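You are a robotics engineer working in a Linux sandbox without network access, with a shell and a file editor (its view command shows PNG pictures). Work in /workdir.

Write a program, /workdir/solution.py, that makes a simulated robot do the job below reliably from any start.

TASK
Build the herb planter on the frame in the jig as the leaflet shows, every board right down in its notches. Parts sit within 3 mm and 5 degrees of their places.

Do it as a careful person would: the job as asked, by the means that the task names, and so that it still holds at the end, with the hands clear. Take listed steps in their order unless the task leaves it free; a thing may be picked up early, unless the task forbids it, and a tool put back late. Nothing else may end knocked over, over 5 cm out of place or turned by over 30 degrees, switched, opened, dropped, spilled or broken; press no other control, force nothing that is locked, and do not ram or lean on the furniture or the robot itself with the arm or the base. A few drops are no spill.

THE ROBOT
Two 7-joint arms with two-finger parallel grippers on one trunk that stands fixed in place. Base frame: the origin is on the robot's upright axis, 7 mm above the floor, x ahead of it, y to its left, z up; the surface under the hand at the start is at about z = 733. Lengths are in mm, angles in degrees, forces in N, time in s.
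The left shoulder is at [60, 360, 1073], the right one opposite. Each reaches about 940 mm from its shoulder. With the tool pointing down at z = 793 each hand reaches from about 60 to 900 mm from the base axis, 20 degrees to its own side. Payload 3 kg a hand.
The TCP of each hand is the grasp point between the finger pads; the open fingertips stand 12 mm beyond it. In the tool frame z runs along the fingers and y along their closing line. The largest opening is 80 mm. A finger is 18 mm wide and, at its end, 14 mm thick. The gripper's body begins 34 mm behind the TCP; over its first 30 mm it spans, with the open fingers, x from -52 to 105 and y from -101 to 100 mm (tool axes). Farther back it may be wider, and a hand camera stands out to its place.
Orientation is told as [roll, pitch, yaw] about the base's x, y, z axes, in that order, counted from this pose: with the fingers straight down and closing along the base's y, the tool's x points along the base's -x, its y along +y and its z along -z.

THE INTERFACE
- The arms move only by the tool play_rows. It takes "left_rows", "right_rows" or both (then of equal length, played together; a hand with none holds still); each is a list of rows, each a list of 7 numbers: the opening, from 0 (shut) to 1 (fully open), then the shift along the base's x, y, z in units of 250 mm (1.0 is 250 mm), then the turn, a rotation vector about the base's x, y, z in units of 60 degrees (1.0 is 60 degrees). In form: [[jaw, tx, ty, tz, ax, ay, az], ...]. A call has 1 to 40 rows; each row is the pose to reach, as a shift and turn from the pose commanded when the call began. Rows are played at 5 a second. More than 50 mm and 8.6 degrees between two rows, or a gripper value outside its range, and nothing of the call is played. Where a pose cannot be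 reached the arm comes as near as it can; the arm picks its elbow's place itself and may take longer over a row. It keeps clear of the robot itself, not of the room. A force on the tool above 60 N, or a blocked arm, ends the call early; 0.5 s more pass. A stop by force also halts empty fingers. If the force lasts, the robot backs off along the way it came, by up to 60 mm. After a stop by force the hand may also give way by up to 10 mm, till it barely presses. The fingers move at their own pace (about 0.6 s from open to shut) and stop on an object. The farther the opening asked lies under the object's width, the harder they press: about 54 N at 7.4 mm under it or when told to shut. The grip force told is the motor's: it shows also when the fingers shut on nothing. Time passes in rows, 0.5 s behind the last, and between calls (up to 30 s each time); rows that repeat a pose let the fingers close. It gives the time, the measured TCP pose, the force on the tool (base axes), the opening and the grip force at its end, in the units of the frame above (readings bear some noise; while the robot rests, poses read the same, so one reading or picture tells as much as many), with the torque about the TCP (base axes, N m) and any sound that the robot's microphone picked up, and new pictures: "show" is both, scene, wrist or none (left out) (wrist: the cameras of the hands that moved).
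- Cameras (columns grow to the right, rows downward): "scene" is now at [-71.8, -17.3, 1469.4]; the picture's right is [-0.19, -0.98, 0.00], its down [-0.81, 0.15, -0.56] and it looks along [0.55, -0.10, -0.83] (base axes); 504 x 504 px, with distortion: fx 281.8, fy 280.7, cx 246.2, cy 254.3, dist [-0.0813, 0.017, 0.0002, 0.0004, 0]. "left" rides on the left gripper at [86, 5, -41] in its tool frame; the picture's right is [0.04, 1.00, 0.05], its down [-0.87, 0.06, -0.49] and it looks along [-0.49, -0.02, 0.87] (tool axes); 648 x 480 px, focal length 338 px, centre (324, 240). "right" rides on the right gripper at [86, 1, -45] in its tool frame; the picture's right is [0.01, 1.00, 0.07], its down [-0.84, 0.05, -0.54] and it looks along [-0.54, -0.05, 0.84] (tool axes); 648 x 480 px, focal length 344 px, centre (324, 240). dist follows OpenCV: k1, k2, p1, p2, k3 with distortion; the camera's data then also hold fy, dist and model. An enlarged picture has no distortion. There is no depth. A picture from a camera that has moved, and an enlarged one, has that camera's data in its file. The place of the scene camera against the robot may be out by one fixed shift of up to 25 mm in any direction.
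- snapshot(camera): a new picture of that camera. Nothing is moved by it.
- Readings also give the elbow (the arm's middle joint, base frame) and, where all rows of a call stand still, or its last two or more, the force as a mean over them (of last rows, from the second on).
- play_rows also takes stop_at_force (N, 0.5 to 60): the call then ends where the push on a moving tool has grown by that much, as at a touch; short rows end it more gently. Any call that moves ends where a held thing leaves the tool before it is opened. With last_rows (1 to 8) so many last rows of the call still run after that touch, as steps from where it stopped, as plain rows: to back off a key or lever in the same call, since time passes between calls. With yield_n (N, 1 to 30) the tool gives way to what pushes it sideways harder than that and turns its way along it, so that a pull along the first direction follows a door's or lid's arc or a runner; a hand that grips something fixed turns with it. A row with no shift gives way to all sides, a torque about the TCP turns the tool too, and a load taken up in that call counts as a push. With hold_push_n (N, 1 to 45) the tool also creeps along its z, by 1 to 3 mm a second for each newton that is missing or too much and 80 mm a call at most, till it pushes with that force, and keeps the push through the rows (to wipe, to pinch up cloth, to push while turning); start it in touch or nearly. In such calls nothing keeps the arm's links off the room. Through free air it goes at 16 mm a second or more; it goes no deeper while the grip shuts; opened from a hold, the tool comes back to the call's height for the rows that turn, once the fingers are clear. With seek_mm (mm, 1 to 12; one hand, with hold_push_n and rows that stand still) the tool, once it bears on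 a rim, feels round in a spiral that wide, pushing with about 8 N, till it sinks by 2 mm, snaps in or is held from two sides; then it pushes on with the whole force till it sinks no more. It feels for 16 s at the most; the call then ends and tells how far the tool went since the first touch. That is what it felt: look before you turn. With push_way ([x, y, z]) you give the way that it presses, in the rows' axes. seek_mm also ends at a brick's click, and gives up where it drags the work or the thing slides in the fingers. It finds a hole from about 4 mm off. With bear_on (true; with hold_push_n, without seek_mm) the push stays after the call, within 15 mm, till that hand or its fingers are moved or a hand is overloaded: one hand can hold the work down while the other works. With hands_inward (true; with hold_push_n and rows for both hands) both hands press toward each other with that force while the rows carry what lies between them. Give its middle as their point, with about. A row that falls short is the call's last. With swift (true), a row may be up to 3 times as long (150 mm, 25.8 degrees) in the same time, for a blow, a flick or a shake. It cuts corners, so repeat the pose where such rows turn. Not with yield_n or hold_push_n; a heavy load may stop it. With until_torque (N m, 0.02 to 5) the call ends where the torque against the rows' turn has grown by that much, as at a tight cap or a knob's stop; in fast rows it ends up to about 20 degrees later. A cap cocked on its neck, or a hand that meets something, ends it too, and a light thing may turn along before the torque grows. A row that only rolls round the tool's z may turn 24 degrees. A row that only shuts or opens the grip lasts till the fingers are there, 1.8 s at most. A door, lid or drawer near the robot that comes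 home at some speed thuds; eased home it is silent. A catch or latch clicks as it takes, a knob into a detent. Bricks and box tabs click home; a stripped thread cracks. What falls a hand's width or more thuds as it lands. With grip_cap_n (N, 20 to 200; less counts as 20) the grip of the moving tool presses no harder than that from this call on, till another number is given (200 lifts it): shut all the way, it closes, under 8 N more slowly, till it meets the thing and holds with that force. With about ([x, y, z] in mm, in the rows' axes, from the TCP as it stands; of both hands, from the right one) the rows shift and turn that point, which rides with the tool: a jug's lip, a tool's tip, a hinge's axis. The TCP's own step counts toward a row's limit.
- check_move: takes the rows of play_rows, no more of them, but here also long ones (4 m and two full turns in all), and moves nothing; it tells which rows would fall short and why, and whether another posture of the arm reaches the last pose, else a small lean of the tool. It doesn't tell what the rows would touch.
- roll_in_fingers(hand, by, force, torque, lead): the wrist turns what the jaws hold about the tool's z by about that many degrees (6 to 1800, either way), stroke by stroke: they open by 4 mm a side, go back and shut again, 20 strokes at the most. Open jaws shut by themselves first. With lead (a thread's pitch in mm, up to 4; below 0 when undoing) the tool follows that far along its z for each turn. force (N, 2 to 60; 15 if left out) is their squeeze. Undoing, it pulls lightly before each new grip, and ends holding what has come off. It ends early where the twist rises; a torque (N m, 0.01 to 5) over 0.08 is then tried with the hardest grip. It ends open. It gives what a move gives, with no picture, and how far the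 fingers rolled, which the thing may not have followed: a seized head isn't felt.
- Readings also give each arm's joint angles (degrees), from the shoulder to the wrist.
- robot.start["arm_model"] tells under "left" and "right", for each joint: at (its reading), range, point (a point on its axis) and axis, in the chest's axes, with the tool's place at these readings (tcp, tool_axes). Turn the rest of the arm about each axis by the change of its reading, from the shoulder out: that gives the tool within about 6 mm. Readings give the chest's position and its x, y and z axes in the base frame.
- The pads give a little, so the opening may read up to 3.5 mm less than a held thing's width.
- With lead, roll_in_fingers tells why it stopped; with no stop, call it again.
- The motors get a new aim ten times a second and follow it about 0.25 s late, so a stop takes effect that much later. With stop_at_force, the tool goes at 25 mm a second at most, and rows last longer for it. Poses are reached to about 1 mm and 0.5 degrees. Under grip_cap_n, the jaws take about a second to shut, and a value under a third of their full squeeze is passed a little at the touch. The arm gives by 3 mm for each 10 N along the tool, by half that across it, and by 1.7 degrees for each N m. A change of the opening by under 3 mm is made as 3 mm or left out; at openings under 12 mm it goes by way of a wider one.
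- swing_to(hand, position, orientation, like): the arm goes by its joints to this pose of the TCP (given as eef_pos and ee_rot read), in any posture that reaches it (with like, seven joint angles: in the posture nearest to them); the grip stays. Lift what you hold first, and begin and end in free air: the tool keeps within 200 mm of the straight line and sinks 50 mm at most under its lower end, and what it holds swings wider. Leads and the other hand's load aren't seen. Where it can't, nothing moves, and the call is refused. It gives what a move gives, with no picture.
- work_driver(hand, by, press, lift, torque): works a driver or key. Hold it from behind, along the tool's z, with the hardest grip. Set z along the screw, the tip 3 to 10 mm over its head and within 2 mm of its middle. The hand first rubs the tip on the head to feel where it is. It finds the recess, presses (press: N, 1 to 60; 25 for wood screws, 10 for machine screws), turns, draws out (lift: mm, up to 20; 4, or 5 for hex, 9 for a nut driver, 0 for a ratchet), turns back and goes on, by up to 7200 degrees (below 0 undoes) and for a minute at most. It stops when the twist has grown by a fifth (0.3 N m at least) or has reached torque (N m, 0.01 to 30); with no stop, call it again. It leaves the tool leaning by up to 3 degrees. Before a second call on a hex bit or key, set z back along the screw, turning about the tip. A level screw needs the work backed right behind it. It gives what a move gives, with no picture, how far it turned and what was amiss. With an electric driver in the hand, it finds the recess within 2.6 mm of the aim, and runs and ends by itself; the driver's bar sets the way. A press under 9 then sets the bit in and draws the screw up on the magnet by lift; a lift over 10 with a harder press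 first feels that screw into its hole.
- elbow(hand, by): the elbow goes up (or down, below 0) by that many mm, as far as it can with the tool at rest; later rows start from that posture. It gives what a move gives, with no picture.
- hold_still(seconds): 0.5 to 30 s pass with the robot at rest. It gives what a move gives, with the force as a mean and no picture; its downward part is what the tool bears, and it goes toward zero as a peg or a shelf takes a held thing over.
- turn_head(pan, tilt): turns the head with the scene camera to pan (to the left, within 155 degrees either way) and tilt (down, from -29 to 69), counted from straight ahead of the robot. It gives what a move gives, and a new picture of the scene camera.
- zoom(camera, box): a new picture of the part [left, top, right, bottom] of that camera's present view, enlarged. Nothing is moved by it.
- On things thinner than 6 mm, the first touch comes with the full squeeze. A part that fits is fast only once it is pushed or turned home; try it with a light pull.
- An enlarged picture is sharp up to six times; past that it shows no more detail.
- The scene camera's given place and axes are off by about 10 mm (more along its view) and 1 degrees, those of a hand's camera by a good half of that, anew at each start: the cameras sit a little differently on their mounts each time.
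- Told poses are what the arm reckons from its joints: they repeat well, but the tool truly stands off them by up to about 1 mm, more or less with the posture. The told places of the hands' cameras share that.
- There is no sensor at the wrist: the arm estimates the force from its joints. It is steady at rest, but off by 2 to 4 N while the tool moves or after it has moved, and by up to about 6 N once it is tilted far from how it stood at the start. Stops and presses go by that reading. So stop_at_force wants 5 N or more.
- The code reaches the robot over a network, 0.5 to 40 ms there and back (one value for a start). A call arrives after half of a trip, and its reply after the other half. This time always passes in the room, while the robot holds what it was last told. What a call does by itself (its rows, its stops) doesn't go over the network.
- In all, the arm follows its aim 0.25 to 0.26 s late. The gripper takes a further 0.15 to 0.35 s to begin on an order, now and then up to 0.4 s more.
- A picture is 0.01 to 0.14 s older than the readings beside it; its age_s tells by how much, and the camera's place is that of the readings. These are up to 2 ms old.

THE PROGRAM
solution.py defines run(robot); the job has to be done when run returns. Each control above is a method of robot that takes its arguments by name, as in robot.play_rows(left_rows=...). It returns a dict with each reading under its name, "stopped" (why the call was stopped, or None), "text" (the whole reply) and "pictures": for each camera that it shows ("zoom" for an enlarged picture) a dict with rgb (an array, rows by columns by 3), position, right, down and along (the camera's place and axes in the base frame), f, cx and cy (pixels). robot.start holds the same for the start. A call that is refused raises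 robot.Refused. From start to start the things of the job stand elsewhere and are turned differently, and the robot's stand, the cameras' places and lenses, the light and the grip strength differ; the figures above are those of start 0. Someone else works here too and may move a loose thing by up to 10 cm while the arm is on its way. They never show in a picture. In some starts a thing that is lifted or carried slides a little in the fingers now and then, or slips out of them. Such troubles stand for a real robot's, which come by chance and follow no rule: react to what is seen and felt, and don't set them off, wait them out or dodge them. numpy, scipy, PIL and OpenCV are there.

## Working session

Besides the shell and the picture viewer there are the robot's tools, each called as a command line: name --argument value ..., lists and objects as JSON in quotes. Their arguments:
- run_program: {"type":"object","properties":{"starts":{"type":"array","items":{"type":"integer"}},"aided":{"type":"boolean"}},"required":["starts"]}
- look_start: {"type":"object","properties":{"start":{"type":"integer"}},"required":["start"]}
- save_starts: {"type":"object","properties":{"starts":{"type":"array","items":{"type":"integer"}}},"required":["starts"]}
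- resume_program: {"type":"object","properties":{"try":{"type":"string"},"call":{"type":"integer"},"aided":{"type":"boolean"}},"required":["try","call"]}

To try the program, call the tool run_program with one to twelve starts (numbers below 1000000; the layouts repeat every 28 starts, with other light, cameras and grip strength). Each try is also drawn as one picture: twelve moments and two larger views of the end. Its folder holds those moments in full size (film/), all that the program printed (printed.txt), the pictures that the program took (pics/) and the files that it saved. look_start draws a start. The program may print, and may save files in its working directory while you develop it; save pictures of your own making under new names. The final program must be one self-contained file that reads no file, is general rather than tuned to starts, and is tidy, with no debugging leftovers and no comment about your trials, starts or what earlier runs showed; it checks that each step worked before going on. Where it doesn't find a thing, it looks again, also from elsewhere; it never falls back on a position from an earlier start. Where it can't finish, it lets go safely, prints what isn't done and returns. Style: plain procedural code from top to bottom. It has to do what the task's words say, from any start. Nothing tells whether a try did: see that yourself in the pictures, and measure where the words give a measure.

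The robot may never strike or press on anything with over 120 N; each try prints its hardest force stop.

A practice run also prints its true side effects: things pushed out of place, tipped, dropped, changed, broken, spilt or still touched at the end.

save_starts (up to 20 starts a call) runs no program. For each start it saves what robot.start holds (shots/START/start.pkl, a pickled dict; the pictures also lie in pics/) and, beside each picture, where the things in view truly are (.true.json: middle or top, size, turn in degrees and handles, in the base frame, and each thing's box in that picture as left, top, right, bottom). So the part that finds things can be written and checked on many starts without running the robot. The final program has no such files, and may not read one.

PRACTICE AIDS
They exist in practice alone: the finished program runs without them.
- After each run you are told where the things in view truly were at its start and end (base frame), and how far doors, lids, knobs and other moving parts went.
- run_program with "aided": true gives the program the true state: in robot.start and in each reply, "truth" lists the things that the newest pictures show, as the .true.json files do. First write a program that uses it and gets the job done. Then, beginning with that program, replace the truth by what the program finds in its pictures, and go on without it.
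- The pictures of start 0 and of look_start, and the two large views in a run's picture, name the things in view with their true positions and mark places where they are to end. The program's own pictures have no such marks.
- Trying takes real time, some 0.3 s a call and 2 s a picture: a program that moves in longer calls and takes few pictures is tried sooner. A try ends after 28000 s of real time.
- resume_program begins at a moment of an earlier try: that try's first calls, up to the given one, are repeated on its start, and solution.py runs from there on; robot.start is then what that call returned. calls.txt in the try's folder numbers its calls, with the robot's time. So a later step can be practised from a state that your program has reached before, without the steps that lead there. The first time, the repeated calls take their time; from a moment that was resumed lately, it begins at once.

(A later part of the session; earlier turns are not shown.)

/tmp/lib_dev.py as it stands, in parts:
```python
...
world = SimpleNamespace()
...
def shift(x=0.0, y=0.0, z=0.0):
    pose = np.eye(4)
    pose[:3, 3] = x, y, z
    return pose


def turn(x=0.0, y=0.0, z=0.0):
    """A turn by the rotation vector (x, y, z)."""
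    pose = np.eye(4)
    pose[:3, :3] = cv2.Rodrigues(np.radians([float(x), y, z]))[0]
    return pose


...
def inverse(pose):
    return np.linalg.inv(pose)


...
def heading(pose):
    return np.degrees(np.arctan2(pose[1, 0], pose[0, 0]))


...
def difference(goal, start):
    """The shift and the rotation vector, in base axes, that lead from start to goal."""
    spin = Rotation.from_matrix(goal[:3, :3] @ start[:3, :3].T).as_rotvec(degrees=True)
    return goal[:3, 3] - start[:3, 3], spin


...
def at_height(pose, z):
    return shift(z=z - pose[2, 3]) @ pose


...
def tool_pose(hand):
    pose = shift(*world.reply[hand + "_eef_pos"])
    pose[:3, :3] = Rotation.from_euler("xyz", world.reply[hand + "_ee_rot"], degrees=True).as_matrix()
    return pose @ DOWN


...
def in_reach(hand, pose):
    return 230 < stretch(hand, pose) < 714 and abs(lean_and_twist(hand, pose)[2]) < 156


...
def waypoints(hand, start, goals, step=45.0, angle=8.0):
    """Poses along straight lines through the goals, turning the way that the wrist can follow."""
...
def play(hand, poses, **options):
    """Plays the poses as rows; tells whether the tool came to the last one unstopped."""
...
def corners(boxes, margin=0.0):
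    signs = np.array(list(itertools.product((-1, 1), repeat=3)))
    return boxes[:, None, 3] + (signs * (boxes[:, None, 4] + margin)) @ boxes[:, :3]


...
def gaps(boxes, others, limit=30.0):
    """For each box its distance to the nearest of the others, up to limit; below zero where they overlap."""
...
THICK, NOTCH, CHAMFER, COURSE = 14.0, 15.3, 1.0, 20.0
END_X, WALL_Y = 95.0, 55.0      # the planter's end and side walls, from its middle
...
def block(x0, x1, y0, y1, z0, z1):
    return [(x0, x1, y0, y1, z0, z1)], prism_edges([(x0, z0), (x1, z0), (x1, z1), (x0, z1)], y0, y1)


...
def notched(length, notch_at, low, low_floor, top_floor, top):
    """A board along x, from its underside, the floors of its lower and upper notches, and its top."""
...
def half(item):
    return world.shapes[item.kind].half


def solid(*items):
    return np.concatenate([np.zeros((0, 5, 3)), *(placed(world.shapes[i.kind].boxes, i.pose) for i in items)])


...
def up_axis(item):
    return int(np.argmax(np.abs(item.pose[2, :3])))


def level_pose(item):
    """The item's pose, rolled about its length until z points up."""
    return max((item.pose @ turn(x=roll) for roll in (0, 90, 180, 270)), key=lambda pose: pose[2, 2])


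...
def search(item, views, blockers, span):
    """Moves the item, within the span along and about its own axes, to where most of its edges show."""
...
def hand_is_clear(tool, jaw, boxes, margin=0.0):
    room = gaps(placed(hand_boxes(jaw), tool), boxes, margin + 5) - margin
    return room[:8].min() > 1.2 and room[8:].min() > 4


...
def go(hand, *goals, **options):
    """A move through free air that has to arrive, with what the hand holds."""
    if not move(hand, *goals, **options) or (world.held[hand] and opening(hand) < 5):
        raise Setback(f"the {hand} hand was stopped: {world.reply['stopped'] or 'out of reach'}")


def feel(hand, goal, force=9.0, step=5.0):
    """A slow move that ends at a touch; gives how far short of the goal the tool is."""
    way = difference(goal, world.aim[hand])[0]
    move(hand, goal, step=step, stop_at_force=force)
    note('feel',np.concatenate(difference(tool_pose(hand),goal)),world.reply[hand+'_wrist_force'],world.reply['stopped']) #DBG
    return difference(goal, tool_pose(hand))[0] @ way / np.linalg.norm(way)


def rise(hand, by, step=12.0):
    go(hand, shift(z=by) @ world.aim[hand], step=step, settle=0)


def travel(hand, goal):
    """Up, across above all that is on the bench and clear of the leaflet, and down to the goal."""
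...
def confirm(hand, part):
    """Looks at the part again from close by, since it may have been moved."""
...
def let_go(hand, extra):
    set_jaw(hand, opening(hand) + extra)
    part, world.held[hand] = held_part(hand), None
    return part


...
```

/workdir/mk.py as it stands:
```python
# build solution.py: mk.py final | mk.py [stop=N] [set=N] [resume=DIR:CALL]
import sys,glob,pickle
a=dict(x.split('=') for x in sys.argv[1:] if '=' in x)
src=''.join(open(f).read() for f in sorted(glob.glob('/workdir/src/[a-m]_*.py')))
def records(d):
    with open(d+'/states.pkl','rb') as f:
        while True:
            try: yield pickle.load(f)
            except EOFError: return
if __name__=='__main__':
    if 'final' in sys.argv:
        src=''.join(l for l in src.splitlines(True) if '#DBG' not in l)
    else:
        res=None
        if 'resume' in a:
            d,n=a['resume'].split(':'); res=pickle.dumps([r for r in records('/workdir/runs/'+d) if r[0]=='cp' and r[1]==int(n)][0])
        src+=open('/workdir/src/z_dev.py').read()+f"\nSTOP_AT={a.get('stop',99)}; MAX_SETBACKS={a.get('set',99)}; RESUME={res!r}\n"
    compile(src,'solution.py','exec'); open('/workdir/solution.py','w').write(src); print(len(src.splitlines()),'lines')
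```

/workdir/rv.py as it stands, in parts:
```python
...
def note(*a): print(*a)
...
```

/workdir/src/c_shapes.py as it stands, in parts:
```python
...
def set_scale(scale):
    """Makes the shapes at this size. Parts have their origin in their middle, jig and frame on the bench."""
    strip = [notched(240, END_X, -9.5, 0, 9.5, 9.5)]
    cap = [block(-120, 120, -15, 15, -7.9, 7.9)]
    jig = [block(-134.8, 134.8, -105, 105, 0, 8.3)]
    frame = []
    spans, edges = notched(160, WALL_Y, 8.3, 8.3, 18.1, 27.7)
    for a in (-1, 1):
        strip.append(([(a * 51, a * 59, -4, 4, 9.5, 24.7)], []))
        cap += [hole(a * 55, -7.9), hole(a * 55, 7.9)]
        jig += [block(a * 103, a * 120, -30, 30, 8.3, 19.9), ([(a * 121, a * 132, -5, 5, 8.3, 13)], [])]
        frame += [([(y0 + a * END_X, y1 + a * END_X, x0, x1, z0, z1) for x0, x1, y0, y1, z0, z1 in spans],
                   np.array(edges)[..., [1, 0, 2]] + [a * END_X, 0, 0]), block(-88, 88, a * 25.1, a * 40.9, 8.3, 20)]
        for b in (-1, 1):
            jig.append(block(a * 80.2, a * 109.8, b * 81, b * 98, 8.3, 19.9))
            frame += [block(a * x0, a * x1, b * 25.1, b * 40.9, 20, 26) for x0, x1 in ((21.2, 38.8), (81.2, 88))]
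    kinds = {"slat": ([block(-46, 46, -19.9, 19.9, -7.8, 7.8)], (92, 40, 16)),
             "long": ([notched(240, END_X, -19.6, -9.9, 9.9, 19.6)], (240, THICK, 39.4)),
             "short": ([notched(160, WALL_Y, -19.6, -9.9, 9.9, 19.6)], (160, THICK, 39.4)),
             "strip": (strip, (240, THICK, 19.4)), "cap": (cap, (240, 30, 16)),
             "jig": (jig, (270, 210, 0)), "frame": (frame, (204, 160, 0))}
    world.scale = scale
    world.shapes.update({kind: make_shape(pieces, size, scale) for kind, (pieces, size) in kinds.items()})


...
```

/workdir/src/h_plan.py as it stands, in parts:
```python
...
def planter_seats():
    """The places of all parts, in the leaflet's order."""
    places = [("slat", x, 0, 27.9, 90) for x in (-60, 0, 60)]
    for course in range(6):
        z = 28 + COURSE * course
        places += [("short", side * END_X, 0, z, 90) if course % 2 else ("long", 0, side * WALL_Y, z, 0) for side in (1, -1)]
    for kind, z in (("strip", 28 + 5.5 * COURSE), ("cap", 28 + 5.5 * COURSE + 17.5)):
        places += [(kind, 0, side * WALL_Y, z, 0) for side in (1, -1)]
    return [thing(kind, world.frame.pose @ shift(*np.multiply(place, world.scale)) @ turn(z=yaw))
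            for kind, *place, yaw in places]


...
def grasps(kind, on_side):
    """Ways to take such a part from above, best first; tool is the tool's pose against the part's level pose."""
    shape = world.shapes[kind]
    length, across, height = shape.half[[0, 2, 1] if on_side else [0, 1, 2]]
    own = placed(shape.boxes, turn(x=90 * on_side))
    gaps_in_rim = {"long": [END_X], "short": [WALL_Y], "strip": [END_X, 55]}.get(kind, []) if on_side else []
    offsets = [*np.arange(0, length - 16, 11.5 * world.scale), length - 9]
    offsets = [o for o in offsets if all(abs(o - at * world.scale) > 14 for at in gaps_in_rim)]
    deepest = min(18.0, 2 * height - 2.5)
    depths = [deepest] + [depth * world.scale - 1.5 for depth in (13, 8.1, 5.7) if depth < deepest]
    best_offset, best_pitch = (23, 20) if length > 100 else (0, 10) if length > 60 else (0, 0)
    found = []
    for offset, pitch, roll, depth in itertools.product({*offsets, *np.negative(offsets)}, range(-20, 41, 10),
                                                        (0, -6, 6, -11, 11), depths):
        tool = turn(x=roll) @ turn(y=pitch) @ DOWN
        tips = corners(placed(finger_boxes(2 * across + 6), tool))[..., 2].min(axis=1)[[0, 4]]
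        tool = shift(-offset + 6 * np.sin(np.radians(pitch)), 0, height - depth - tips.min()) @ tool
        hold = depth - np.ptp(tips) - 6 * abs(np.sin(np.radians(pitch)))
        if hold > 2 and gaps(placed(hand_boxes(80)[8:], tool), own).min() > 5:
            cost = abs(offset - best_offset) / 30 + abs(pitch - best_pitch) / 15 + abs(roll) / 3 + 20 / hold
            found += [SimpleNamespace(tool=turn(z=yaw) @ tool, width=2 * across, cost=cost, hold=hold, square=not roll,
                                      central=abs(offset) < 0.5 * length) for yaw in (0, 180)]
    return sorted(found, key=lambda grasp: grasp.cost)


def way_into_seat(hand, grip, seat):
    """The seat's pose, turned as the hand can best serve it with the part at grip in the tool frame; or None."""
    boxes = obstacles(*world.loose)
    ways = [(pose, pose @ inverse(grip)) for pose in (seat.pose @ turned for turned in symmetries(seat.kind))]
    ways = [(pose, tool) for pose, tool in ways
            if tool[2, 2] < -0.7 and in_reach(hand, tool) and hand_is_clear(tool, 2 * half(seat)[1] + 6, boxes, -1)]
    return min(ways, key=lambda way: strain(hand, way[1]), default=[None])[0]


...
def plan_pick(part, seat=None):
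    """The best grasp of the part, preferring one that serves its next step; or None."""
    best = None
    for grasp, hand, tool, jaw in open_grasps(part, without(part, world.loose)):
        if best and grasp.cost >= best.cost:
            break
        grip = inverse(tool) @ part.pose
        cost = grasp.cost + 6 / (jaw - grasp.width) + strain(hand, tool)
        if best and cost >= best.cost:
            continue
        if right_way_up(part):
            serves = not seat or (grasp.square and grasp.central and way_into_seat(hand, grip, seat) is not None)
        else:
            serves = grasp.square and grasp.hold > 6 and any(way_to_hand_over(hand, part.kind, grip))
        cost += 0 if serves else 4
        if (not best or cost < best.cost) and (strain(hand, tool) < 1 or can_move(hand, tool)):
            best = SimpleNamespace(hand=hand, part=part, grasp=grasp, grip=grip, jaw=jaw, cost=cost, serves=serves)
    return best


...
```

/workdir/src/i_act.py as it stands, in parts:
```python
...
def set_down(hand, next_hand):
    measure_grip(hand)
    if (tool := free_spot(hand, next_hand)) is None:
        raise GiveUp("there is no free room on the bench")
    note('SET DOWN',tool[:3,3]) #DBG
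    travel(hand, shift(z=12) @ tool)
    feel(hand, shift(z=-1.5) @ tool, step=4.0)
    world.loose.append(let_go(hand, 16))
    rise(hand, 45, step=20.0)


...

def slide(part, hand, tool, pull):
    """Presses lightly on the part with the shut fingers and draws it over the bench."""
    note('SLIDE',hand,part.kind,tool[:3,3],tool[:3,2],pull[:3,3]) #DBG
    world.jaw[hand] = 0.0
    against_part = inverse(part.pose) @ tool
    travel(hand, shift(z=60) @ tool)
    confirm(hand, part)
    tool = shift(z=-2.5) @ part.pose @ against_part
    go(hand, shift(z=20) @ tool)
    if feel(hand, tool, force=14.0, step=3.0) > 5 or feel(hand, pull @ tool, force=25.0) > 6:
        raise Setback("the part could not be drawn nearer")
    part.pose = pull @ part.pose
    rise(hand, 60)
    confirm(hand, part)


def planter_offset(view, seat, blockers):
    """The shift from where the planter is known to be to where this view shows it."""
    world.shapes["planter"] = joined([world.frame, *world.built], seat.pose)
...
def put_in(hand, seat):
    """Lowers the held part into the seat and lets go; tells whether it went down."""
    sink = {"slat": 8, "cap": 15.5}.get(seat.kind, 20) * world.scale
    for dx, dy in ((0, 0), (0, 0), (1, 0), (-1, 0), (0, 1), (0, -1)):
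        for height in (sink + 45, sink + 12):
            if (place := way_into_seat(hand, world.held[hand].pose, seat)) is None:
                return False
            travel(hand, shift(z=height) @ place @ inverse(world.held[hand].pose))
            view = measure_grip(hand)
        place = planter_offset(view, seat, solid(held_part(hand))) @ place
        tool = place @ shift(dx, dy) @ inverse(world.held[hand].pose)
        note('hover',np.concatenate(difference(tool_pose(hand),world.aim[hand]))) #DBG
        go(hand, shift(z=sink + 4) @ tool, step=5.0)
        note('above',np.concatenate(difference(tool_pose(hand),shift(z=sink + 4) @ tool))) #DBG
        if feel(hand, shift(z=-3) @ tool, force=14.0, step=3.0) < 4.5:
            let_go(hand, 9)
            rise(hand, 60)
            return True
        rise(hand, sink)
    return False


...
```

```bash
cd /workdir && cat > ed.py <<'E'
def sub(f,*pairs):
    import glob
    p=glob.glob(f'/workdir/src/{f}_*.py')[0]; s=open(p).read()
    for a,b in zip(pairs[::2],pairs[1::2]):
        assert s.count(a)==1,(f,a,s.count(a))
        s=s.replace(a,b)
    open(p,'w').write(s)
def func(f,name,new):
    import glob,re
    p=glob.glob(f'/workdir/src/{f}_*.py')[0]; s=open(p).read()
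    m=re.search(r'^def '+name+r'\(.*?\n(?=\n\n\S|\n*\Z)',s,re.S|re.M); assert m,name
    open(p,'w').write(s[:m.start()]+new.strip('\n')+'\n'+s[m.end():])
E
python - <<'E'
from ed import *
sub('c',"block(-134.8, 134.8, -105, 105, 0, 8.3)","block(-134.8, 134.8, -105, 105, 0, 8.5)",
 "notched(160, WALL_Y, 8.3, 8.3, 18.1, 27.7)","notched(160, WALL_Y, 8.7, 8.7, 18.6, 28.2)",
 "block(a * 103, a * 120, -30, 30, 8.3, 19.9), ([(a * 121, a * 132, -5, 5, 8.3, 13)]","block(a * 103, a * 120, -30, 30, 8.5, 20.1), ([(a * 121, a * 132, -5, 5, 8.5, 13)]",
 "a * 40.9, 8.3, 20)]","a * 40.9, 8.7, 20.5)]","b * 98, 8.3, 19.9)","b * 98, 8.5, 20.1)","b * 40.9, 20, 26)","b * 40.9, 20.5, 26.5)")
sub('h',"x, 0, 27.9, 90)","x, 0, 28.6, 90)","z = 28 + COURSE","z = 28.7 + COURSE",'("strip", 28 + 5.5 * COURSE), ("cap", 28 + 5.5','("strip", 28.7 + 5.5 * COURSE), ("cap", 28.7 + 5.5',
 "for depth in (13, 8.1, 5.7)","for depth in (10.8, 8.1, 5.7)",
 "def way_into_seat(hand, grip, seat):","def way_into_seat(hand, grip, seat, spare=0.0):",
 """    ways = [(pose, tool) for pose, tool in ways
            if tool[2, 2] < -0.7 and in_reach(hand, tool) and hand_is_clear(tool, 2 * half(seat)[1] + 6, boxes, -1)]""",
 """    ways = [(pose, tool) for pose, tool in ways if tool[2, 2] < -0.7 and in_reach(hand, shift(z=-spare) @ tool)
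            and hand_is_clear(shift(z=-spare) @ tool, 2 * half(seat)[1] + 2 * spare, boxes, -1)]""",
 "way_into_seat(hand, grip, seat) is not None","way_into_seat(hand, grip, seat, 2.0) is not None")
func('i','slide','''
def slide(part, hand, tool, pull):
    """Presses lightly on the part with the shut fingers and draws it over the bench."""
    note('SLIDE',hand,part.kind,tool[:3,3],tool[:3,2],pull[:3,3]) #DBG
    world.jaw[hand] = 0.0
    against_part = inverse(part.pose) @ tool
    travel(hand, shift(z=60) @ tool)
    confirm(hand, part)
    tool = part.pose @ against_part
    go(hand, shift(z=15) @ tool)
    feel(hand, shift(z=-5) @ tool, force=25.0, step=2.5)
    tool = at_height(tool, tool_pose(hand)[2, 3] - 3)
    play(hand, [tool] + waypoints(hand, tool, [pull @ tool], step=5.0), stop_at_force=25.0)
    note('slid',np.concatenate(difference(tool_pose(hand),pull@tool)),world.reply[hand+'_wrist_force'],world.reply['stopped']) #DBG
    part.pose = shift(*difference(tool_pose(hand), tool)[0][:2]) @ part.pose
    rise(hand, 60)
    confirm(hand, part)
''')
sub('i','''    sink = {"slat": 8, "cap": 15.5}.get(seat.kind, 20) * world.scale
''','''    planter = solid(world.frame, *world.built)
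    sink = corners(planter[gaps(planter, solid(seat)) < 5])[..., 2].max() - corners(solid(seat))[..., 2].min()
''',"let_go(hand, 9)","let_go(hand, 7)",
"    world.loose.append(let_go(hand, 16))\n","""    part = let_go(hand, 16)
    level = level_pose(part)
    part.pose = shift(*level[:2, 3], world.bench + half(part)[up_axis(part)]) @ turn(z=heading(level)) @ inverse(level) @ part.pose
    world.loose.append(part)
""")
E
python mk.py set=2
```

```text
1396 lines
```

run_program --starts '[0,18,1,2]' --aided true

```text
start 0: the program ran to its end; ended at 657 s after 450 calls; force stops 0; side effects: none; picture: runs/011_start0/film.png
truly, at the start (base frame, mm): floor slat middle [843.0, -562.0, 741.0], turned -6.0 degrees; floor slat middle [803.0, -471.0, 741.0], turned -100.0 degrees; floor slat middle [589.0, -722.0, 741.0], turned -35.0 degrees; long notched board middle [516.0, -618.0, 754.0], turned 177.0 degrees; long notched board middle [658.0, 30.0, 754.0], turned -12.0 degrees; short notched board middle [639.0, -377.0, 740.0], turned -9.0 degrees; short notched board middle [600.0, -431.0, 754.0], turned -13.0 degrees; long notched board middle [668.0, 69.0, 754.0], turned -7.0 degrees; long notched board middle [622.0, 119.0, 754.0], turned -6.0 degrees; short notched board middle [442.0, -440.0, 740.0], turned 75.0 degrees; short notched board middle [565.0, -496.0, 754.0], turned -3.0 degrees; long notched board middle [660.0, -15.0, 754.0], turned -5.0 degrees; long notched board middle [603.0, 267.0, 754.0], turned -167.0 degrees; short notched board middle [632.0, -576.0, 754.0], turned -10.0 degrees; short notched board middle [346.0, -146.0, 754.0], turned 74.0 degrees; dowelled strip middle [717.0, 173.0, 751.0], turned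 163.0 degrees
truly, at the end (base frame, mm): floor slat middle [645.0, -207.0, 763.0], turned -6.0 degrees; floor slat middle [652.0, -144.0, 763.0], turned 174.0 degrees; floor slat middle [639.0, -271.0, 763.0], turned -6.0 degrees; long notched board middle [703.0, -213.0, 848.0], turned -96.0 degrees; long notched board middle [587.0, -201.0, 764.0], turned -96.0 degrees; short notched board middle [656.0, -108.0, 827.0], turned -6.0 degrees; short notched board middle [634.0, -307.0, 785.0], turned -6.0 degrees; long notched board middle [703.0, -214.0, 806.0], turned -96.0 degrees; long notched board middle [587.0, -201.0, 806.0], turned -96.0 degrees; short notched board middle [437.0, 378.0, 754.0], turned 174.0 degrees; short notched board middle [656.0, -108.0, 785.0], turned -6.0 degrees; long notched board middle [703.0, -213.0, 764.0], turned 84.0 degrees; long notched board middle [588.0, -202.0, 848.0], turned 84.0 degrees; short notched board middle [411.0, -425.0, 754.0], turned 114.0 degrees; short notched board middle [635.0, -307.0, 827.0], turned -6.0 degrees; dowelled strip middle [717.0, 173.0, 751.0], turned 163.0 degrees

start 18: the program ran to its end; ended at 209 s after 133 calls; force stops 2, the hardest at 257 N; side effects: pl long1 is still touched; picture: runs/011_start18/film.png
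truly, at the start (base frame, mm): floor slat middle [804.0, -287.0, 753.0], turned 85.0 degrees; floor slat middle [939.0, -378.0, 753.0], turned 14.0 degrees; floor slat middle [773.0, -483.0, 753.0], turned 134.0 degrees; long notched board middle [753.0, 68.0, 752.0], turned 3.0 degrees; long notched board middle [611.0, 127.0, 752.0], turned -174.0 degrees; short notched board middle [674.0, -285.0, 764.0], turned -13.0 degrees; short notched board middle [621.0, -339.0, 764.0], turned 0.0 degrees; long notched board middle [630.0, -375.0, 764.0], turned -4.0 degrees; long notched board middle [693.0, 220.0, 764.0], turned 5.0 degrees; short notched board middle [632.0, 177.0, 764.0], turned 1.0 degrees; short notched board middle [400.0, -81.0, 764.0], turned -77.0 degrees; long notched board middle [625.0, 271.0, 764.0], turned 1.0 degrees; long notched board middle [781.0, 391.0, 752.0], turned -166.0 degrees; short notched board middle [635.0, -485.0, 764.0], turned -2.0 degrees; short notched board middle [664.0, -583.0, 752.0], turned 120.0 degrees; dowelled strip middle [664.0, -428.0, 761.0], turned 7.0 degrees
truly, at the end (base frame, mm): floor slat middle [664.0, -37.0, 772.0], turned 4.0 degrees; floor slat middle [672.0, -150.0, 772.0], turned 4.0 degrees; floor slat middle [668.0, -93.0, 772.0], turned -176.0 degrees; long notched board middle [443.0, -404.0, 840.0], turned -87.0 degrees; long notched board middle [611.0, 127.0, 752.0], turned -174.0 degrees; short notched board middle [674.0, -285.0, 764.0], turned -13.0 degrees; short notched board middle [621.0, -339.0, 764.0], turned 0.0 degrees; long notched board middle [630.0, -375.0, 764.0], turned -4.0 degrees; long notched board middle [693.0, 220.0, 764.0], turned 5.0 degrees; short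 notched board middle [632.0, 177.0, 764.0], turned 1.0 degrees; short notched board middle [400.0, -81.0, 764.0], turned -77.0 degrees; long notched board middle [625.0, 271.0, 764.0], turned 1.0 degrees; long notched board middle [781.0, 391.0, 752.0], turned -166.0 degrees; short notched board middle [635.0, -485.0, 764.0], turned -2.0 degrees; short notched board middle [664.0, -583.0, 752.0], turned 120.0 degrees; dowelled strip middle [664.0, -428.0, 761.0], turned 7.0 degrees

start 1: the program ran to its end; ended at 1658 s after 1341 calls; force stops 0; side effects: none; picture: runs/011_start1/film.png
truly, at the start (base frame, mm): floor slat middle [799.0, -443.0, 739.0], turned -6.0 degrees; floor slat middle [799.0, -589.0, 739.0], turned -146.0 degrees; floor slat middle [582.0, -744.0, 739.0], turned -50.0 degrees; long notched board middle [589.0, -32.0, 752.0], turned 6.0 degrees; long notched board middle [596.0, -578.0, 752.0], turned -171.0 degrees; short notched board middle [573.0, 129.0, 752.0], turned 177.0 degrees; short notched board middle [629.0, -413.0, 752.0], turned 9.0 degrees; long notched board middle [653.0, 173.0, 752.0], turned 178.0 degrees; long notched board middle [629.0, -361.0, 752.0], turned 177.0 degrees; short notched board middle [620.0, -463.0, 752.0], turned 7.0 degrees; short notched board middle [538.0, -520.0, 738.0], turned 1.0 degrees; long notched board middle [400.0, -398.0, 752.0], turned -107.0 degrees; long notched board middle [388.0, -170.0, 752.0], turned -166.0 degrees; short notched board middle [656.0, 13.0, 752.0], turned -170.0 degrees; short notched board middle [648.0, 88.0, 752.0], turned 174.0 degrees; dowelled strip middle [590.0, -625.0, 749.0], turned -169.0 degrees
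truly, at the end (base frame, mm): floor slat middle [663.0, -130.0, 762.0], turned 0.0 degrees; floor slat middle [663.0, -194.0, 762.0], turned 180.0 degrees; floor slat middle [663.0, -257.0, 762.0], turned 0.0 degrees; long notched board middle [723.0, -193.0, 762.0], turned 90.0 degrees; long notched board middle [412.0, -394.0, 752.0], turned -120.0 degrees; short notched board middle [573.0, 129.0, 752.0], turned 177.0 degrees; short notched board middle [664.0, -91.0, 784.0], turned 0.0 degrees; long notched board middle [605.0, -194.0, 805.0], turned 90.0 degrees; long notched board middle [613.0, -715.0, 752.0], turned 180.0 degrees; short notched board middle [665.0, -296.0, 827.0], turned 0.0 degrees; short notched board middle [538.0, -520.0, 738.0], turned 1.0 degrees; long notched board middle [723.0, -193.0, 805.0], turned -90.0 degrees; long notched board middle [605.0, -193.0, 762.0], turned -90.0 degrees; short notched board middle [664.0, -295.0, 784.0], turned -180.0 degrees; short notched board middle [664.0, -92.0, 827.0], turned 0.0 degrees; dowelled strip middle [590.0, -625.0, 749.0], turned -169.0 degrees

start 2: the program ran to its end; ended at 364 s after 252 calls; force stops 0; side effects: none; picture: runs/011_start2/film.png
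truly, at the start (base frame, mm): floor slat middle [804.0, -421.0, 744.0], turned -118.0 degrees; floor slat middle [909.0, -483.0, 744.0], turned 115.0 degrees; floor slat middle [807.0, -558.0, 744.0], turned 50.0 degrees; long notched board middle [709.0, -43.0, 756.0], turned -1.0 degrees; long notched board middle [729.0, 11.0, 756.0], turned -8.0 degrees; short notched board middle [674.0, -423.0, 756.0], turned 3.0 degrees; short notched board middle [643.0, -474.0, 756.0], turned 16.0 degrees; long notched board middle [470.0, -349.0, 756.0], turned 40.0 degrees; long notched board middle [691.0, 101.0, 756.0], turned 14.0 degrees; short notched board middle [661.0, -514.0, 756.0], turned 5.0 degrees; short notched board middle [651.0, -549.0, 756.0], turned 3.0 degrees; long notched board middle [559.0, -605.0, 756.0], turned 3.0 degrees; long notched board middle [699.0, 263.0, 743.0], turned -173.0 degrees; short notched board middle [742.0, 182.0, 756.0], turned 5.0 degrees; short notched board middle [755.0, -694.0, 743.0], turned 57.0 degrees; dowelled strip middle [486.0, 26.0, 753.0], turned -79.0 degrees
truly, at the end (base frame, mm): floor slat middle [695.0, -166.0, 765.0], turned 177.0 degrees; floor slat middle [693.0, -224.0, 765.0], turned -3.0 degrees; floor slat middle [690.0, -282.0, 765.0], turned -3.0 degrees; long notched board middle [746.0, -227.0, 765.0], turned -93.0 degrees; long notched board middle [729.0, 11.0, 756.0], turned -8.0 degrees; short notched board middle [674.0, -423.0, 756.0], turned 3.0 degrees; short notched board middle [643.0, -474.0, 756.0], turned 16.0 degrees; long notched board middle [470.0, -349.0, 756.0], turned 40.0 degrees; long notched board middle [691.0, 101.0, 756.0], turned 14.0 degrees; short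 notched board middle [661.0, -514.0, 756.0], turned 5.0 degrees; short notched board middle [651.0, -549.0, 756.0], turned 3.0 degrees; long notched board middle [559.0, -605.0, 756.0], turned 3.0 degrees; long notched board middle [699.0, 263.0, 743.0], turned -173.0 degrees; short notched board middle [742.0, 182.0, 756.0], turned 5.0 degrees; short notched board middle [755.0, -694.0, 743.0], turned 57.0 degrees; dowelled strip middle [486.0, 26.0, 753.0], turned -79.0 degrees
```

```bash
cd /workdir; cat runs/011_start18/log.txt | cut -c1-260 | tail -60; cat runs/011_start18/printed.txt | head
```

```text
 117  184.2 feel [ 0.24 -0.18 -0.44 -0.1  -0.02 -0.03] [-1.5, 0.4, 0.3] None
 118  185.5 grip 36.0 37.06 54.2 [-1.2, 0.2, 0.6]
 119  186.8 HAND OVER [479.58   7.26 943.15] [516.14 -10.52 946.41] 3.82
 122  192.4 in hand [-0.16 -0.43  0.23 -0.11 -0.07 -0.11] 0.73
 123  192.4 seen by taker [ 0.32  0.1   2.77  0.13  0.47 -0.03] 0.7
 125  195.4 feel [ 0.32 -0.07  0.13 -0.21  0.04  0.15] [-0.6, 0.5, 0.0] None
 126  196.7 grip 12.6 13.17 54.4 [-0.6, 0.2, 0.6]
 130  203.9 in hand [ 0.   -0.25 -1.15  0.08  0.01  0.57] 0.67
 130  203.9 SET DOWN [ 424.56 -466.76  752.18]
 131  207.8 STOP stopped in row 16 (right hand): the force on the tool passed its limit at 257 N (the readings are from after the stop); the commanded pose is now the measured one
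 131  207.8 SETBACK the right hand was stopped: stopped in row 16 (right hand): the force on the tool passed its limit at 257 N (the readings are from after the stop); the commanded pose is now the measured one
 132  207.8 in hand [ 0.01 -0.37 -1.47  0.12 -0.35 -0.13] 0.69
 132  207.8 SET DOWN [ 423.44 -466.93  752.71]
 133  208.8 STOP stopped in row 3 (right hand): the force on the tool passed its limit at 88 N (the readings are from after the stop); the commanded pose is now the measured one
 133  208.8 Traceback (most recent call last):
  File "solution.py", line 1305, in fill
    if advance(seat):
       ~~~~~~~^^^^^^
  File "solution.py", line 1287, in advance
    return bring(plan, seat)
  File "solution.py", line 1256, in bring
    set_down(hand, next_hand)
    ~~~~~~~~^^^^^^^^^^^^^^^^^
  File "solution.py", line 1148, in set_down
    travel(hand, shift(z=12) @ tool)
    ~~~~~~^^^^^^^^^^^^^^^^^^^^^^^^^^
  File "solution.py", line 1089, in travel
    return go(hand, *legs[0], *legs[1][::-1], goal)
  File "solution.py", line 1060, in go
    raise Setback(f"the {hand} hand was stopped: {world.reply['stopped'] or 'out of reach'}")
<run_path>.Setback: the right hand was stopped: stopped in row 16 (right hand): the force on the tool passed its limit at 257 N (the readings are from after the stop); the commanded pose is now the measured one

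During handling of the above exception, another exception occurred:

Traceback (most recent call last):
  File "solution.py", line 1389, in run
    else: _run(robot)
          ~~~~^^^^^^^
  File "solution.py", line 1325, in run
    build()
    ~~~~~^^
  File "solution.py", line 1336, in build
    fill(seat)
    ~~~~^^^^^^
  File "solution.py", line 1310, in fill
    clear_hands()
    ~~~~~~~~~~~^^
  File "solution.py", line 1296, in clear_hands
    set_down(hand, hand)
    ~~~~~~~~^^^^^^^^^^^^
  File "solution.py", line 1148, in set_down
    travel(hand, shift(z=12) @ tool)
    ~~~~~~^^^^^^^^^^^^^^^^^^^^^^^^^^
  File "solution.py", line 1081, in travel
    return go(hand, goal, step=20.0)
  File "solution.py", line 1060, in go
    raise Setback(f"the {hand} hand was stopped: {world.reply['stopped'] or 'out of reach'}")
<run_path>.Setback: the right hand was stopped: stopped in row 3 (right hand): the force on the tool passed its limit at 88 N (the readings are from after the stop); the commanded pose is now the measured one

 133  208.8 END 3
Looking again: the right hand was stopped: stopped in row 16 (right hand): the force on the tool passed its limit at 257 N (the readings are from after the stop); the commanded pose is now the measured one
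CRASH
                                                                                                                                                                                                                                                                                                                                                                                                                                                                                                                                                                                                                                                                                                                                                                                                                                                                                                                                                                                                                                                                                                                                                                                                                                                                                                                                                                                                                                                                                                                                                                                                                                                                                                                                                                                                                                                                                                                                                                                                                                                                                                                                                                                                                                                                                                                                                                                                                                                                                          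                                                                                                                                                                                                                                                                                                                                                                                                                                                                                                                                                                                                                              
```

View /workdir/runs/011_start18/film.png

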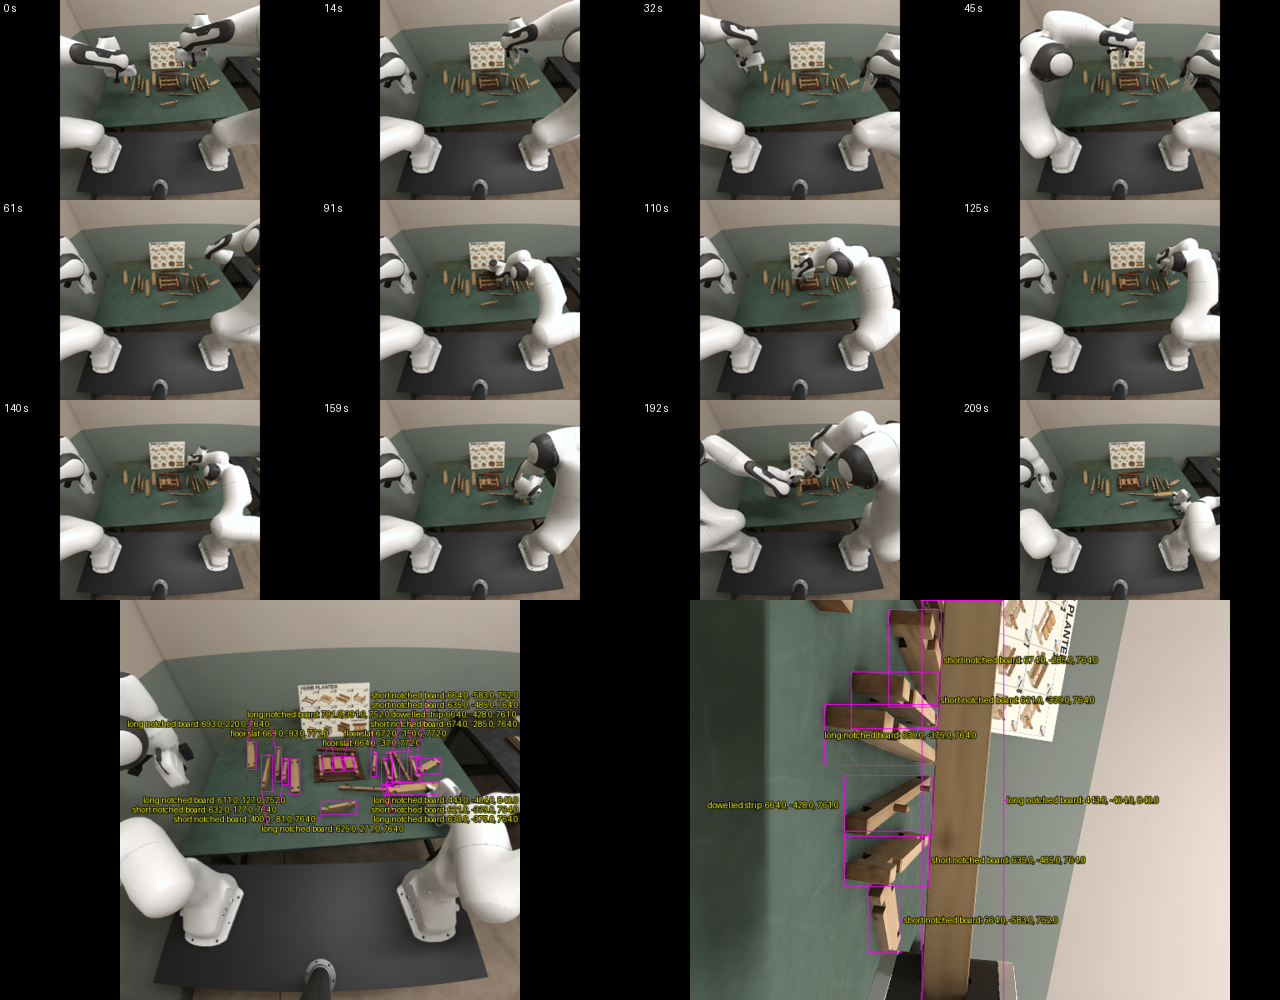

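```bash
cd /workdir && cat > lg.sh <<'E'
# short log
grep -v "in hand\|planter \|hover\|above\|checkpoint" runs/$1/log.txt | sed 's/stopped in row.*asked.*/STOPPED/; s/  */ /g' | cut -c1-150
E
bash lg.sh 011_start0 | head -150
```

```text
 49 69.3 loose [3, 6, 6, 2, 2] [0.77 0.77 0.78]
 49 69.3 SLIDE right cap [ 865.39 -259. 763.78] [ 0.51 -0.39 -0.77] [-35.36 -35.36 0. ]
 51 89.5 confirm cap [-0.64 0.59 0. -0. -0. 0.17] 0.81 False
 53 92.7 feel [ 1.15 0.11 5.12 0.06 -0.17 -0.15] [1.3, -1.4, 6.1] None
 54 95.7 slid [ 0.8 1.27 3. 0.12 -0.09 0.35] [2.4, -0.1, 12.0] None
 56 97.4 confirm cap [-2.96 -1.01 -0. 0. -0. 0.28] 0.81 False
 56 97.4 PICK right slat 2 [ 802.52 -471.6 740.35] grip [-0. -0. 15.93] jaw 58.23 cost 5.34 True
 58 102.0 confirm slat [-0.04 0.4 -0. 0. -0. 0.09] 0.79 False
 60 105.1 feel [-0.07 0.1 -0.28 0.13 0.18 0.03] [0.1, 1.5, -1.2] None
 61 106.9 grip 40.8 42.23 54.0 [0.3, 1.5, -1.4]
 68 116.2 feel [ 1.33 0.53 3.24 0.17 -0.29 0.04] [-3.3, -2.7, 15.6] None
 71 119.4 SEATED slat 0 [0.5 0.41 0.19] [ 0.16 0.11 -0.01] 0.78
 71 119.4 PICK right slat 2 [ 843.11 -563. 740.35] grip [0.26 0. 7.5 ] jaw 58.23 cost 3.4 True
 73 123.1 confirm slat [-0.12 0.01 -0. -0. 0. -0.02] 0.78 False
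 75 126.1 feel [ 0.15 0.17 0.11 0.08 -0.21 0.02] [0.8, -0.7, 1.9] None
 76 128.0 grip 41.2 42.23 54.0 [0.9, -0.9, 1.8]
 83 136.8 feel [0.54 0.49 3.42 0.07 0.05 0.11] [-0.3, 0.8, 6.1] None
 86 140.2 SEATED slat 1 [0.11 0.58 0.04] [ 0.03 0.09 -0.12] 0.78
 86 140.2 PICK right slat 2 [ 587.97 -722.59 740.35] grip [-0. 0. 15.93] jaw 58.23 cost 4.87 True
 88 143.8 confirm slat [-0.36 -0.29 0. 0. -0. -0.02] 0.79 False
 90 146.9 feel [ 0.08 0.68 0.12 0.03 -0.14 0.06] [0.0, 1.7, 0.1] None
 91 148.7 grip 40.8 42.23 53.6 [0.0, 1.8, 0.3]
 98 157.3 feel [ 0.92 -0.31 3.48 -0.06 -0.22 -0.03] [2.8, 1.0, 5.4] None
 101 160.6 SEATED slat 2 [ 0.43 -0.7 0.17] [-0.05 0.15 -0.1 ] 0.78
 104 160.6 PICK right long 2 [660.38 -14.81 752.71] grip [-29.53 0. 16.12] jaw 30.78 cost 3.42 True
 106 163.4 confirm long [-0.05 -0.67 0. 0. -0. 0.03] 0.76 False
 108 166.7 feel [-0.3 -0.74 0.14 -0.21 -0.17 0.14] [2.4, 1.3, 1.0] None
 109 168.0 grip 13.8 14.78 53.7 [1.3, 1.6, 0.5]
 116 178.2 feel [ 0.73 0.15 3.35 0.37 -0.1 0.19] [-1.1, -0.8, 7.4] None
 119 181.5 SEATED long 3 [-0.61 0.29 1.8 ] [0.09 0.5 0.21] 0.8
 120 181.5 PICK right long 2 [657.53 29.84 752.71] grip [-29.53 0. 16.12] jaw 24.78 cost 3.47 True
 122 185.2 confirm long [-0.36 -0.05 0. -0. -0. 0.11] 0.8 False
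 124 188.5 feel [-0.52 0.48 -0.06 -0.07 0.12 -0.08] [2.6, 2.1, -1.1] None
 125 189.8 grip 13.9 14.78 54.2 [3.2, 1.3, 0.0]
 132 199.9 feel [ 0.7 0.41 3.29 0.3 -0.05 0.02] [-1.3, 0.5, 7.8] None
 135 203.3 SEATED long 4 [-0.62 0.49 1.57] [-0.07 0.44 -0.04] 0.79
 135 203.3 PICK right short 1 [ 638.81 -377.05 739.3 ] grip [12.14 -0. 14.87] jaw 47.6 cost 10.54 False
 137 207.1 confirm short [-0.3 -0.5 -0. 0. 0. -0.05] 0.79 False
 139 210.4 feel [ 0.28 0.45 0.03 -0.1 0.01 0.06] [1.0, 0.6, 0.7] None
 140 212.2 grip 40.1 41.6 53.5 [1.2, 0.3, 0.4]
 142 213.5 SET DOWN [ 351.68 -405.33 753.63]
 144 220.4 feel [-0.58 -0.37 2.97 -0.49 -0.05 0.07] [-0.8, -0.8, 1.0] STOPPED
 146 222.7 PICK right short 2 [ 599.17 -431.7 752.71] grip [-1.78 0. 16.11] jaw 30.78 cost 1.58 True
 148 226.6 confirm short [ 2.29 -1.15 0. -0. -0. 0.01] 0.69 False
 150 229.7 feel [-0.27 -0.11 0.31 -0.24 -0.14 -0.22] [1.5, 0.4, 1.1] None
 151 231.0 grip 14.8 14.78 54.1 [1.1, -2.0, 0.1]
 158 239.0 feel [ 0.26 -0.04 2.49 -0.15 0.05 0.07] [-0.3, 1.9, 5.6] None
 161 242.5 SEATED short 5 [ 0.12 -0.29 -0.12] [-0.01 -0.19 0.18] 0.72
 161 242.5 PICK right short 2 [ 564.75 -496.78 752.71] grip [-1.78 0. 16.11] jaw 30.78 cost 1.57 True
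 163 244.9 confirm short [ 0.43 -0.58 0. -0. -0. -0.01] 0.67 False
 165 248.2 feel [ 0.18 0.01 0.41 -0.09 0.2 0.08] [2.4, 1.3, 0.1] None
 166 249.5 grip 14.8 14.78 53.9 [2.3, 1.3, 0.3]
 173 258.9 feel [ 1.48 0.02 4.04 -0.2 -0.73 -0.26] [-2.5, 0.7, 8.5] None
 176 262.5 SEATED short 6 [ 0.91 0.55 -0.12] [-0.15 -0.29 -0.05] 0.73
 179 262.5 PICK right cap 2 [ 785.27 -222.88 740.35] grip [-48.57 0. 15.93] jaw 37.67 cost 7.93 True
 181 266.5 confirm cap [ 0.71 -0.33 0.01 0. -0. 0.07] 0.66 False
 183 269.6 feel [ 0.3 0.2 -0.09 0.23 0.16 -0.22] [1.7, 0.7, 0.8] None
 184 270.9 grip 31.0 31.67 54.3 [1.9, -0.8, 1.5]
 186 272.2 SET DOWN [ 578.87 -461.61 754.85]
 188 278.6 feel [ 0.43 0.01 3.45 0.06 -0.06 -0.2 ] [1.5, 1.5, -0.5] STOPPED
 193 281.0 PICK right long 2 [668.4 69.32 752.71] grip [-26.76 0. 8.52] jaw 24.78 cost 2.32 True
 196 288.4 confirm long [ 0.93 -0.71 0. -0. -0. -0.01] 0.74 False
 198 292.3 feel [0.21 0.17 0.43 0.01 0.11 0.18] [0.1, -1.0, 0.3] None
 199 293.4 grip 14.8 14.78 53.6 [0.1, -1.2, 0.2]
 206 303.4 feel [ 0.75 0.27 3.42 0.22 -0.27 -0.25] [1.3, 0.8, 7.0] None
 209 306.9 SEATED long 7 [-0.36 0.58 1.28] [ 0.13 0.54 -0.24] 0.76
 210 306.9 PICK right long 2 [621.88 119.04 752.71] grip [-26.76 -0. 8.52] jaw 30.78 cost 2.04 True
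 212 310.4 confirm long [ 0.72 -0.52 0. -0. -0. 0. ] 0.73 False
 214 313.7 feel [ 0.01 0.55 -0.57 -0.09 0.02 0.11] [0.6, -1.7, 1.5] None
 215 315.0 grip 14.8 14.78 54.0 [0.8, -1.6, 1.1]
 222 325.1 feel [ 0.69 0.13 2.89 0.17 -0.17 -0.06] [2.8, 1.4, 7.5] None
 225 328.5 SEATED long 8 [-0.15 0.82 1.14] [ 0.24 0.7 -0.04] 0.77
 225 328.5 PICK right short 2 [ 345.17 -146.45 752.71] grip [-1.78 0. 16.11] jaw 30.78 cost 1.55 True
 227 331.0 confirm short [ 1.54 0.84 -0. -0. 0. -0.03] 0.71 False
 229 334.2 feel [ 0.5 0.11 0.21 0.04 -0.21 -0.12] [1.0, -1.9, 1.0] None
 230 335.6 grip 14.8 14.78 54.4 [0.9, -2.0, 1.2]
 237 345.2 feel [ 0.79 -0.25 2.65 0.04 0.41 -0.14] [1.3, 2.5, 9.8] None
 240 348.7 SEATED short 9 [ 0.73 -0.13 -0.18] [ 0.05 -0.17 -0.24] 0.73
 240 348.7 PICK right strip 2 [663.28 -56.22 742.15] grip [-117.7 -0. 12.34] jaw 30.78 cost 7.0 True
 242 351.8 confirm strip [ 2.02 -1.33 0. 0. 0. -0.06] 0.76 False
 244 355.1 feel [ 0.28 0.09 0.82 -0.33 -0.26 -0.12] [0.0, -0.9, 4.6] None
 245 356.4 grip 13.8 14.78 54.1 [0.1, -0.3, 5.4]
 247 357.7 SET DOWN [ 420.86 -305.15 753.64]
 250 366.0 feel [ 0.14 0.15 3.06 0.03 -0.06 0.19] [3.3, 0.1, -0.1] STOPPED
 252 368.4 PICK right short 1 [ 441.65 -440.21 739.3 ] grip [-0.45 0. 8.54] jaw 57.6 cost 2.16 True
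 254 371.9 confirm short [ 0.03 -0.53 0.01 0. -0. -0.01] 0.7 False
 256 375.0 feel [-0.44 -0.17 0. -0.03 -0.1 -0.07] [-0.1, 1.1, 1.3] None
 257 376.8 grip 40.7 41.6 53.9 [0.2, 1.0, 0.6]
 258 378.1 HAND OVER [458.96 -6. 927.91] [510.62 12.13 934.04] 3.54
 262 386.9 seen by taker [ 0.51 -0.81 -0.37 0.01 -0.66 -0.14] 0.67
 264 389.7 feel [-0.43 0.38 0.45 -0.01 -0.15 0.02] [-0.5, 2.6, 0.3] None
 265 391.1 grip 14.1 14.78 54.4 [-0.7, 2.4, 0.6]
 270 402.7 SETBACK the left hand was stopped: out of reach
 272 403.4 SET DOWN [486.92 372.72 770.37]
 275 410.2 feel [0.18 0.38 1.63 0.09 0.01 0.09] [-2.1, 1.9, 5.2] None
 317 447.2 loose [0, 1, 3, 2, 1] [0.68 0.72 0.74]
 317 447.2 PICK right short 1 [ 348.91 -416.17 739.3 ] grip [-0.45 0. 8.54] jaw 57.6 cost 2.16 True
 319 454.8 confirm short [ 0.4 0.25 0.01 0.01 -0. 0.07] 0.68 False
 321 457.9 feel [-0.42 -0.21 -0.4 0.1 0.09 -0.06] [1.5, 0.9, 0.3] None
 322 459.7 grip 40.6 41.6 53.6 [1.7, 1.6, 0.8]
 323 461.0 HAND OVER [458.96 -6. 927.91] [510.62 12.13 934.04] 3.54
 324 464.4 SETBACK the right hand was stopped: out of reach
 325 464.4 SET DOWN [ 355.92 -377.55 746.18]
 328 474.1 feel [ 0.48 0.15 2.62 -0.32 -0.21 0.03] [0.8, 0.0, -1.0] STOPPED
 369 527.6 loose [0, 2, 3, 2, 2] [0.79 0.8 0.82]
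 369 527.6 PICK right short 1 [ 354.8 -376.37 739.27] grip [-0.45 0. 8.54] jaw 57.6 cost 2.17 True
 371 536.6 confirm short [-0.27 -0.36 0. 0. -0. -0.03] 0.76 False
 373 540.0 feel [-0.27 0.04 0.24 -0.28 0.13 -0.03] [0.6, -1.1, 1.5] None
 374 541.5 grip 40.6 41.6 53.9 [0.2, -1.8, 2.3]
 375 542.8 HAND OVER [461.04 -6. 927.91] [409.38 12.13 934.04] 3.54
 379 551.3 seen by taker [ 1.18 -1.14 0.31 0.65 0.15 0.01] 0.64
 381 554.1 feel [-0.51 0.5 -0.1 -0.01 0.04 -0.17] [1.9, 0.7, 1.6] None
 382 555.7 grip 14.1 14.78 53.9 [2.0, 0.7, 1.5]
 391 569.0 feel [ 0.6 0.09 3.1 0.28 0.01 -0.03] [1.8, 1.1, 6.2] None
 394 572.3 SEATED short 10 [ 0.49 -0.11 0.37] [-0.1 -0.51 -0.2 ] 0.72
 397 572.3 PICK right long 2 [ 515.56 -619.02 752.7 ] grip [-26.76 0. 8.52] jaw 30.78 cost 1.68 True
 401 580.8 confirm long [-0.32 1.15 -0. 0. -0. 0.03] 0.77 False
 403 584.1 feel [-0.12 0.28 -0.25 0.1 0. -0.28] [2.3, 1.7, 0.3] None
 404 585.4 grip 14.8 14.78 53.8 [2.7, 1.6, 0.4]
 411 595.4 feel [ 0.65 0.41 2.45 0.21 -0.22 0.16] [0.4, 1.6, 5.7] None
 414 598.7 SEATED long 11 [-0.58 0.74 0.67] [-0.03 0.69 0.05] 0.76
 415 598.7 PICK left long 2 [603.15 267.62 752.7 ] grip [-38.17 0. 4.36] jaw 30.78 cost 2.14 True
 418 605.2 confirm long [-0.43 -0.29 0. 0. -0. 0.02] 0.74 False
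 420 608.3 feel [ 0.03 -0.32 -0.35 0.06 0.12 -0.15] [-0.2, 2.0, -0.9] None
 421 609.6 grip 14.8 14.78 53.2 [-0.3, 2.0, -0.9]
 428 620.4 feel [ 0.89 -1.14 3.23 -0.51 -0.06 0.02] [0.4, 0.9, 5.3] None
 431 623.8 SEATED long 12 [0.79 0.66 1.67] [-0.2 -0.08 0.01] 0.75
 432 623.8 PICK right short 2 [ 631.78 -576.96 752.7 ] grip [-1.78 0. 16.11] jaw 30.78 cost 1.63 True
 435 628.3 confirm short [-0.8 1.18 -0. 0. 0. 0.07] 0.7 False
 437 631.4 feel [ 0.1 -0.43 0.12 0.29 -0.05 0.11] [1.6, -1.7, -0.9] None
 438 632.9 grip 14.7 14.78 54.2 [1.6, -1.9, -0.8]
 441 638.5 SETBACK the right hand was stopped: out of reach
 443 639.2 SET DOWN [ 409.9 -423.11 768.74]
 447 651.5 feel [-0.2 0.11 2.26 0.93 0.16 0.32] [3.1, -0.8, 7.2] None
 450 657.3 END 13
```

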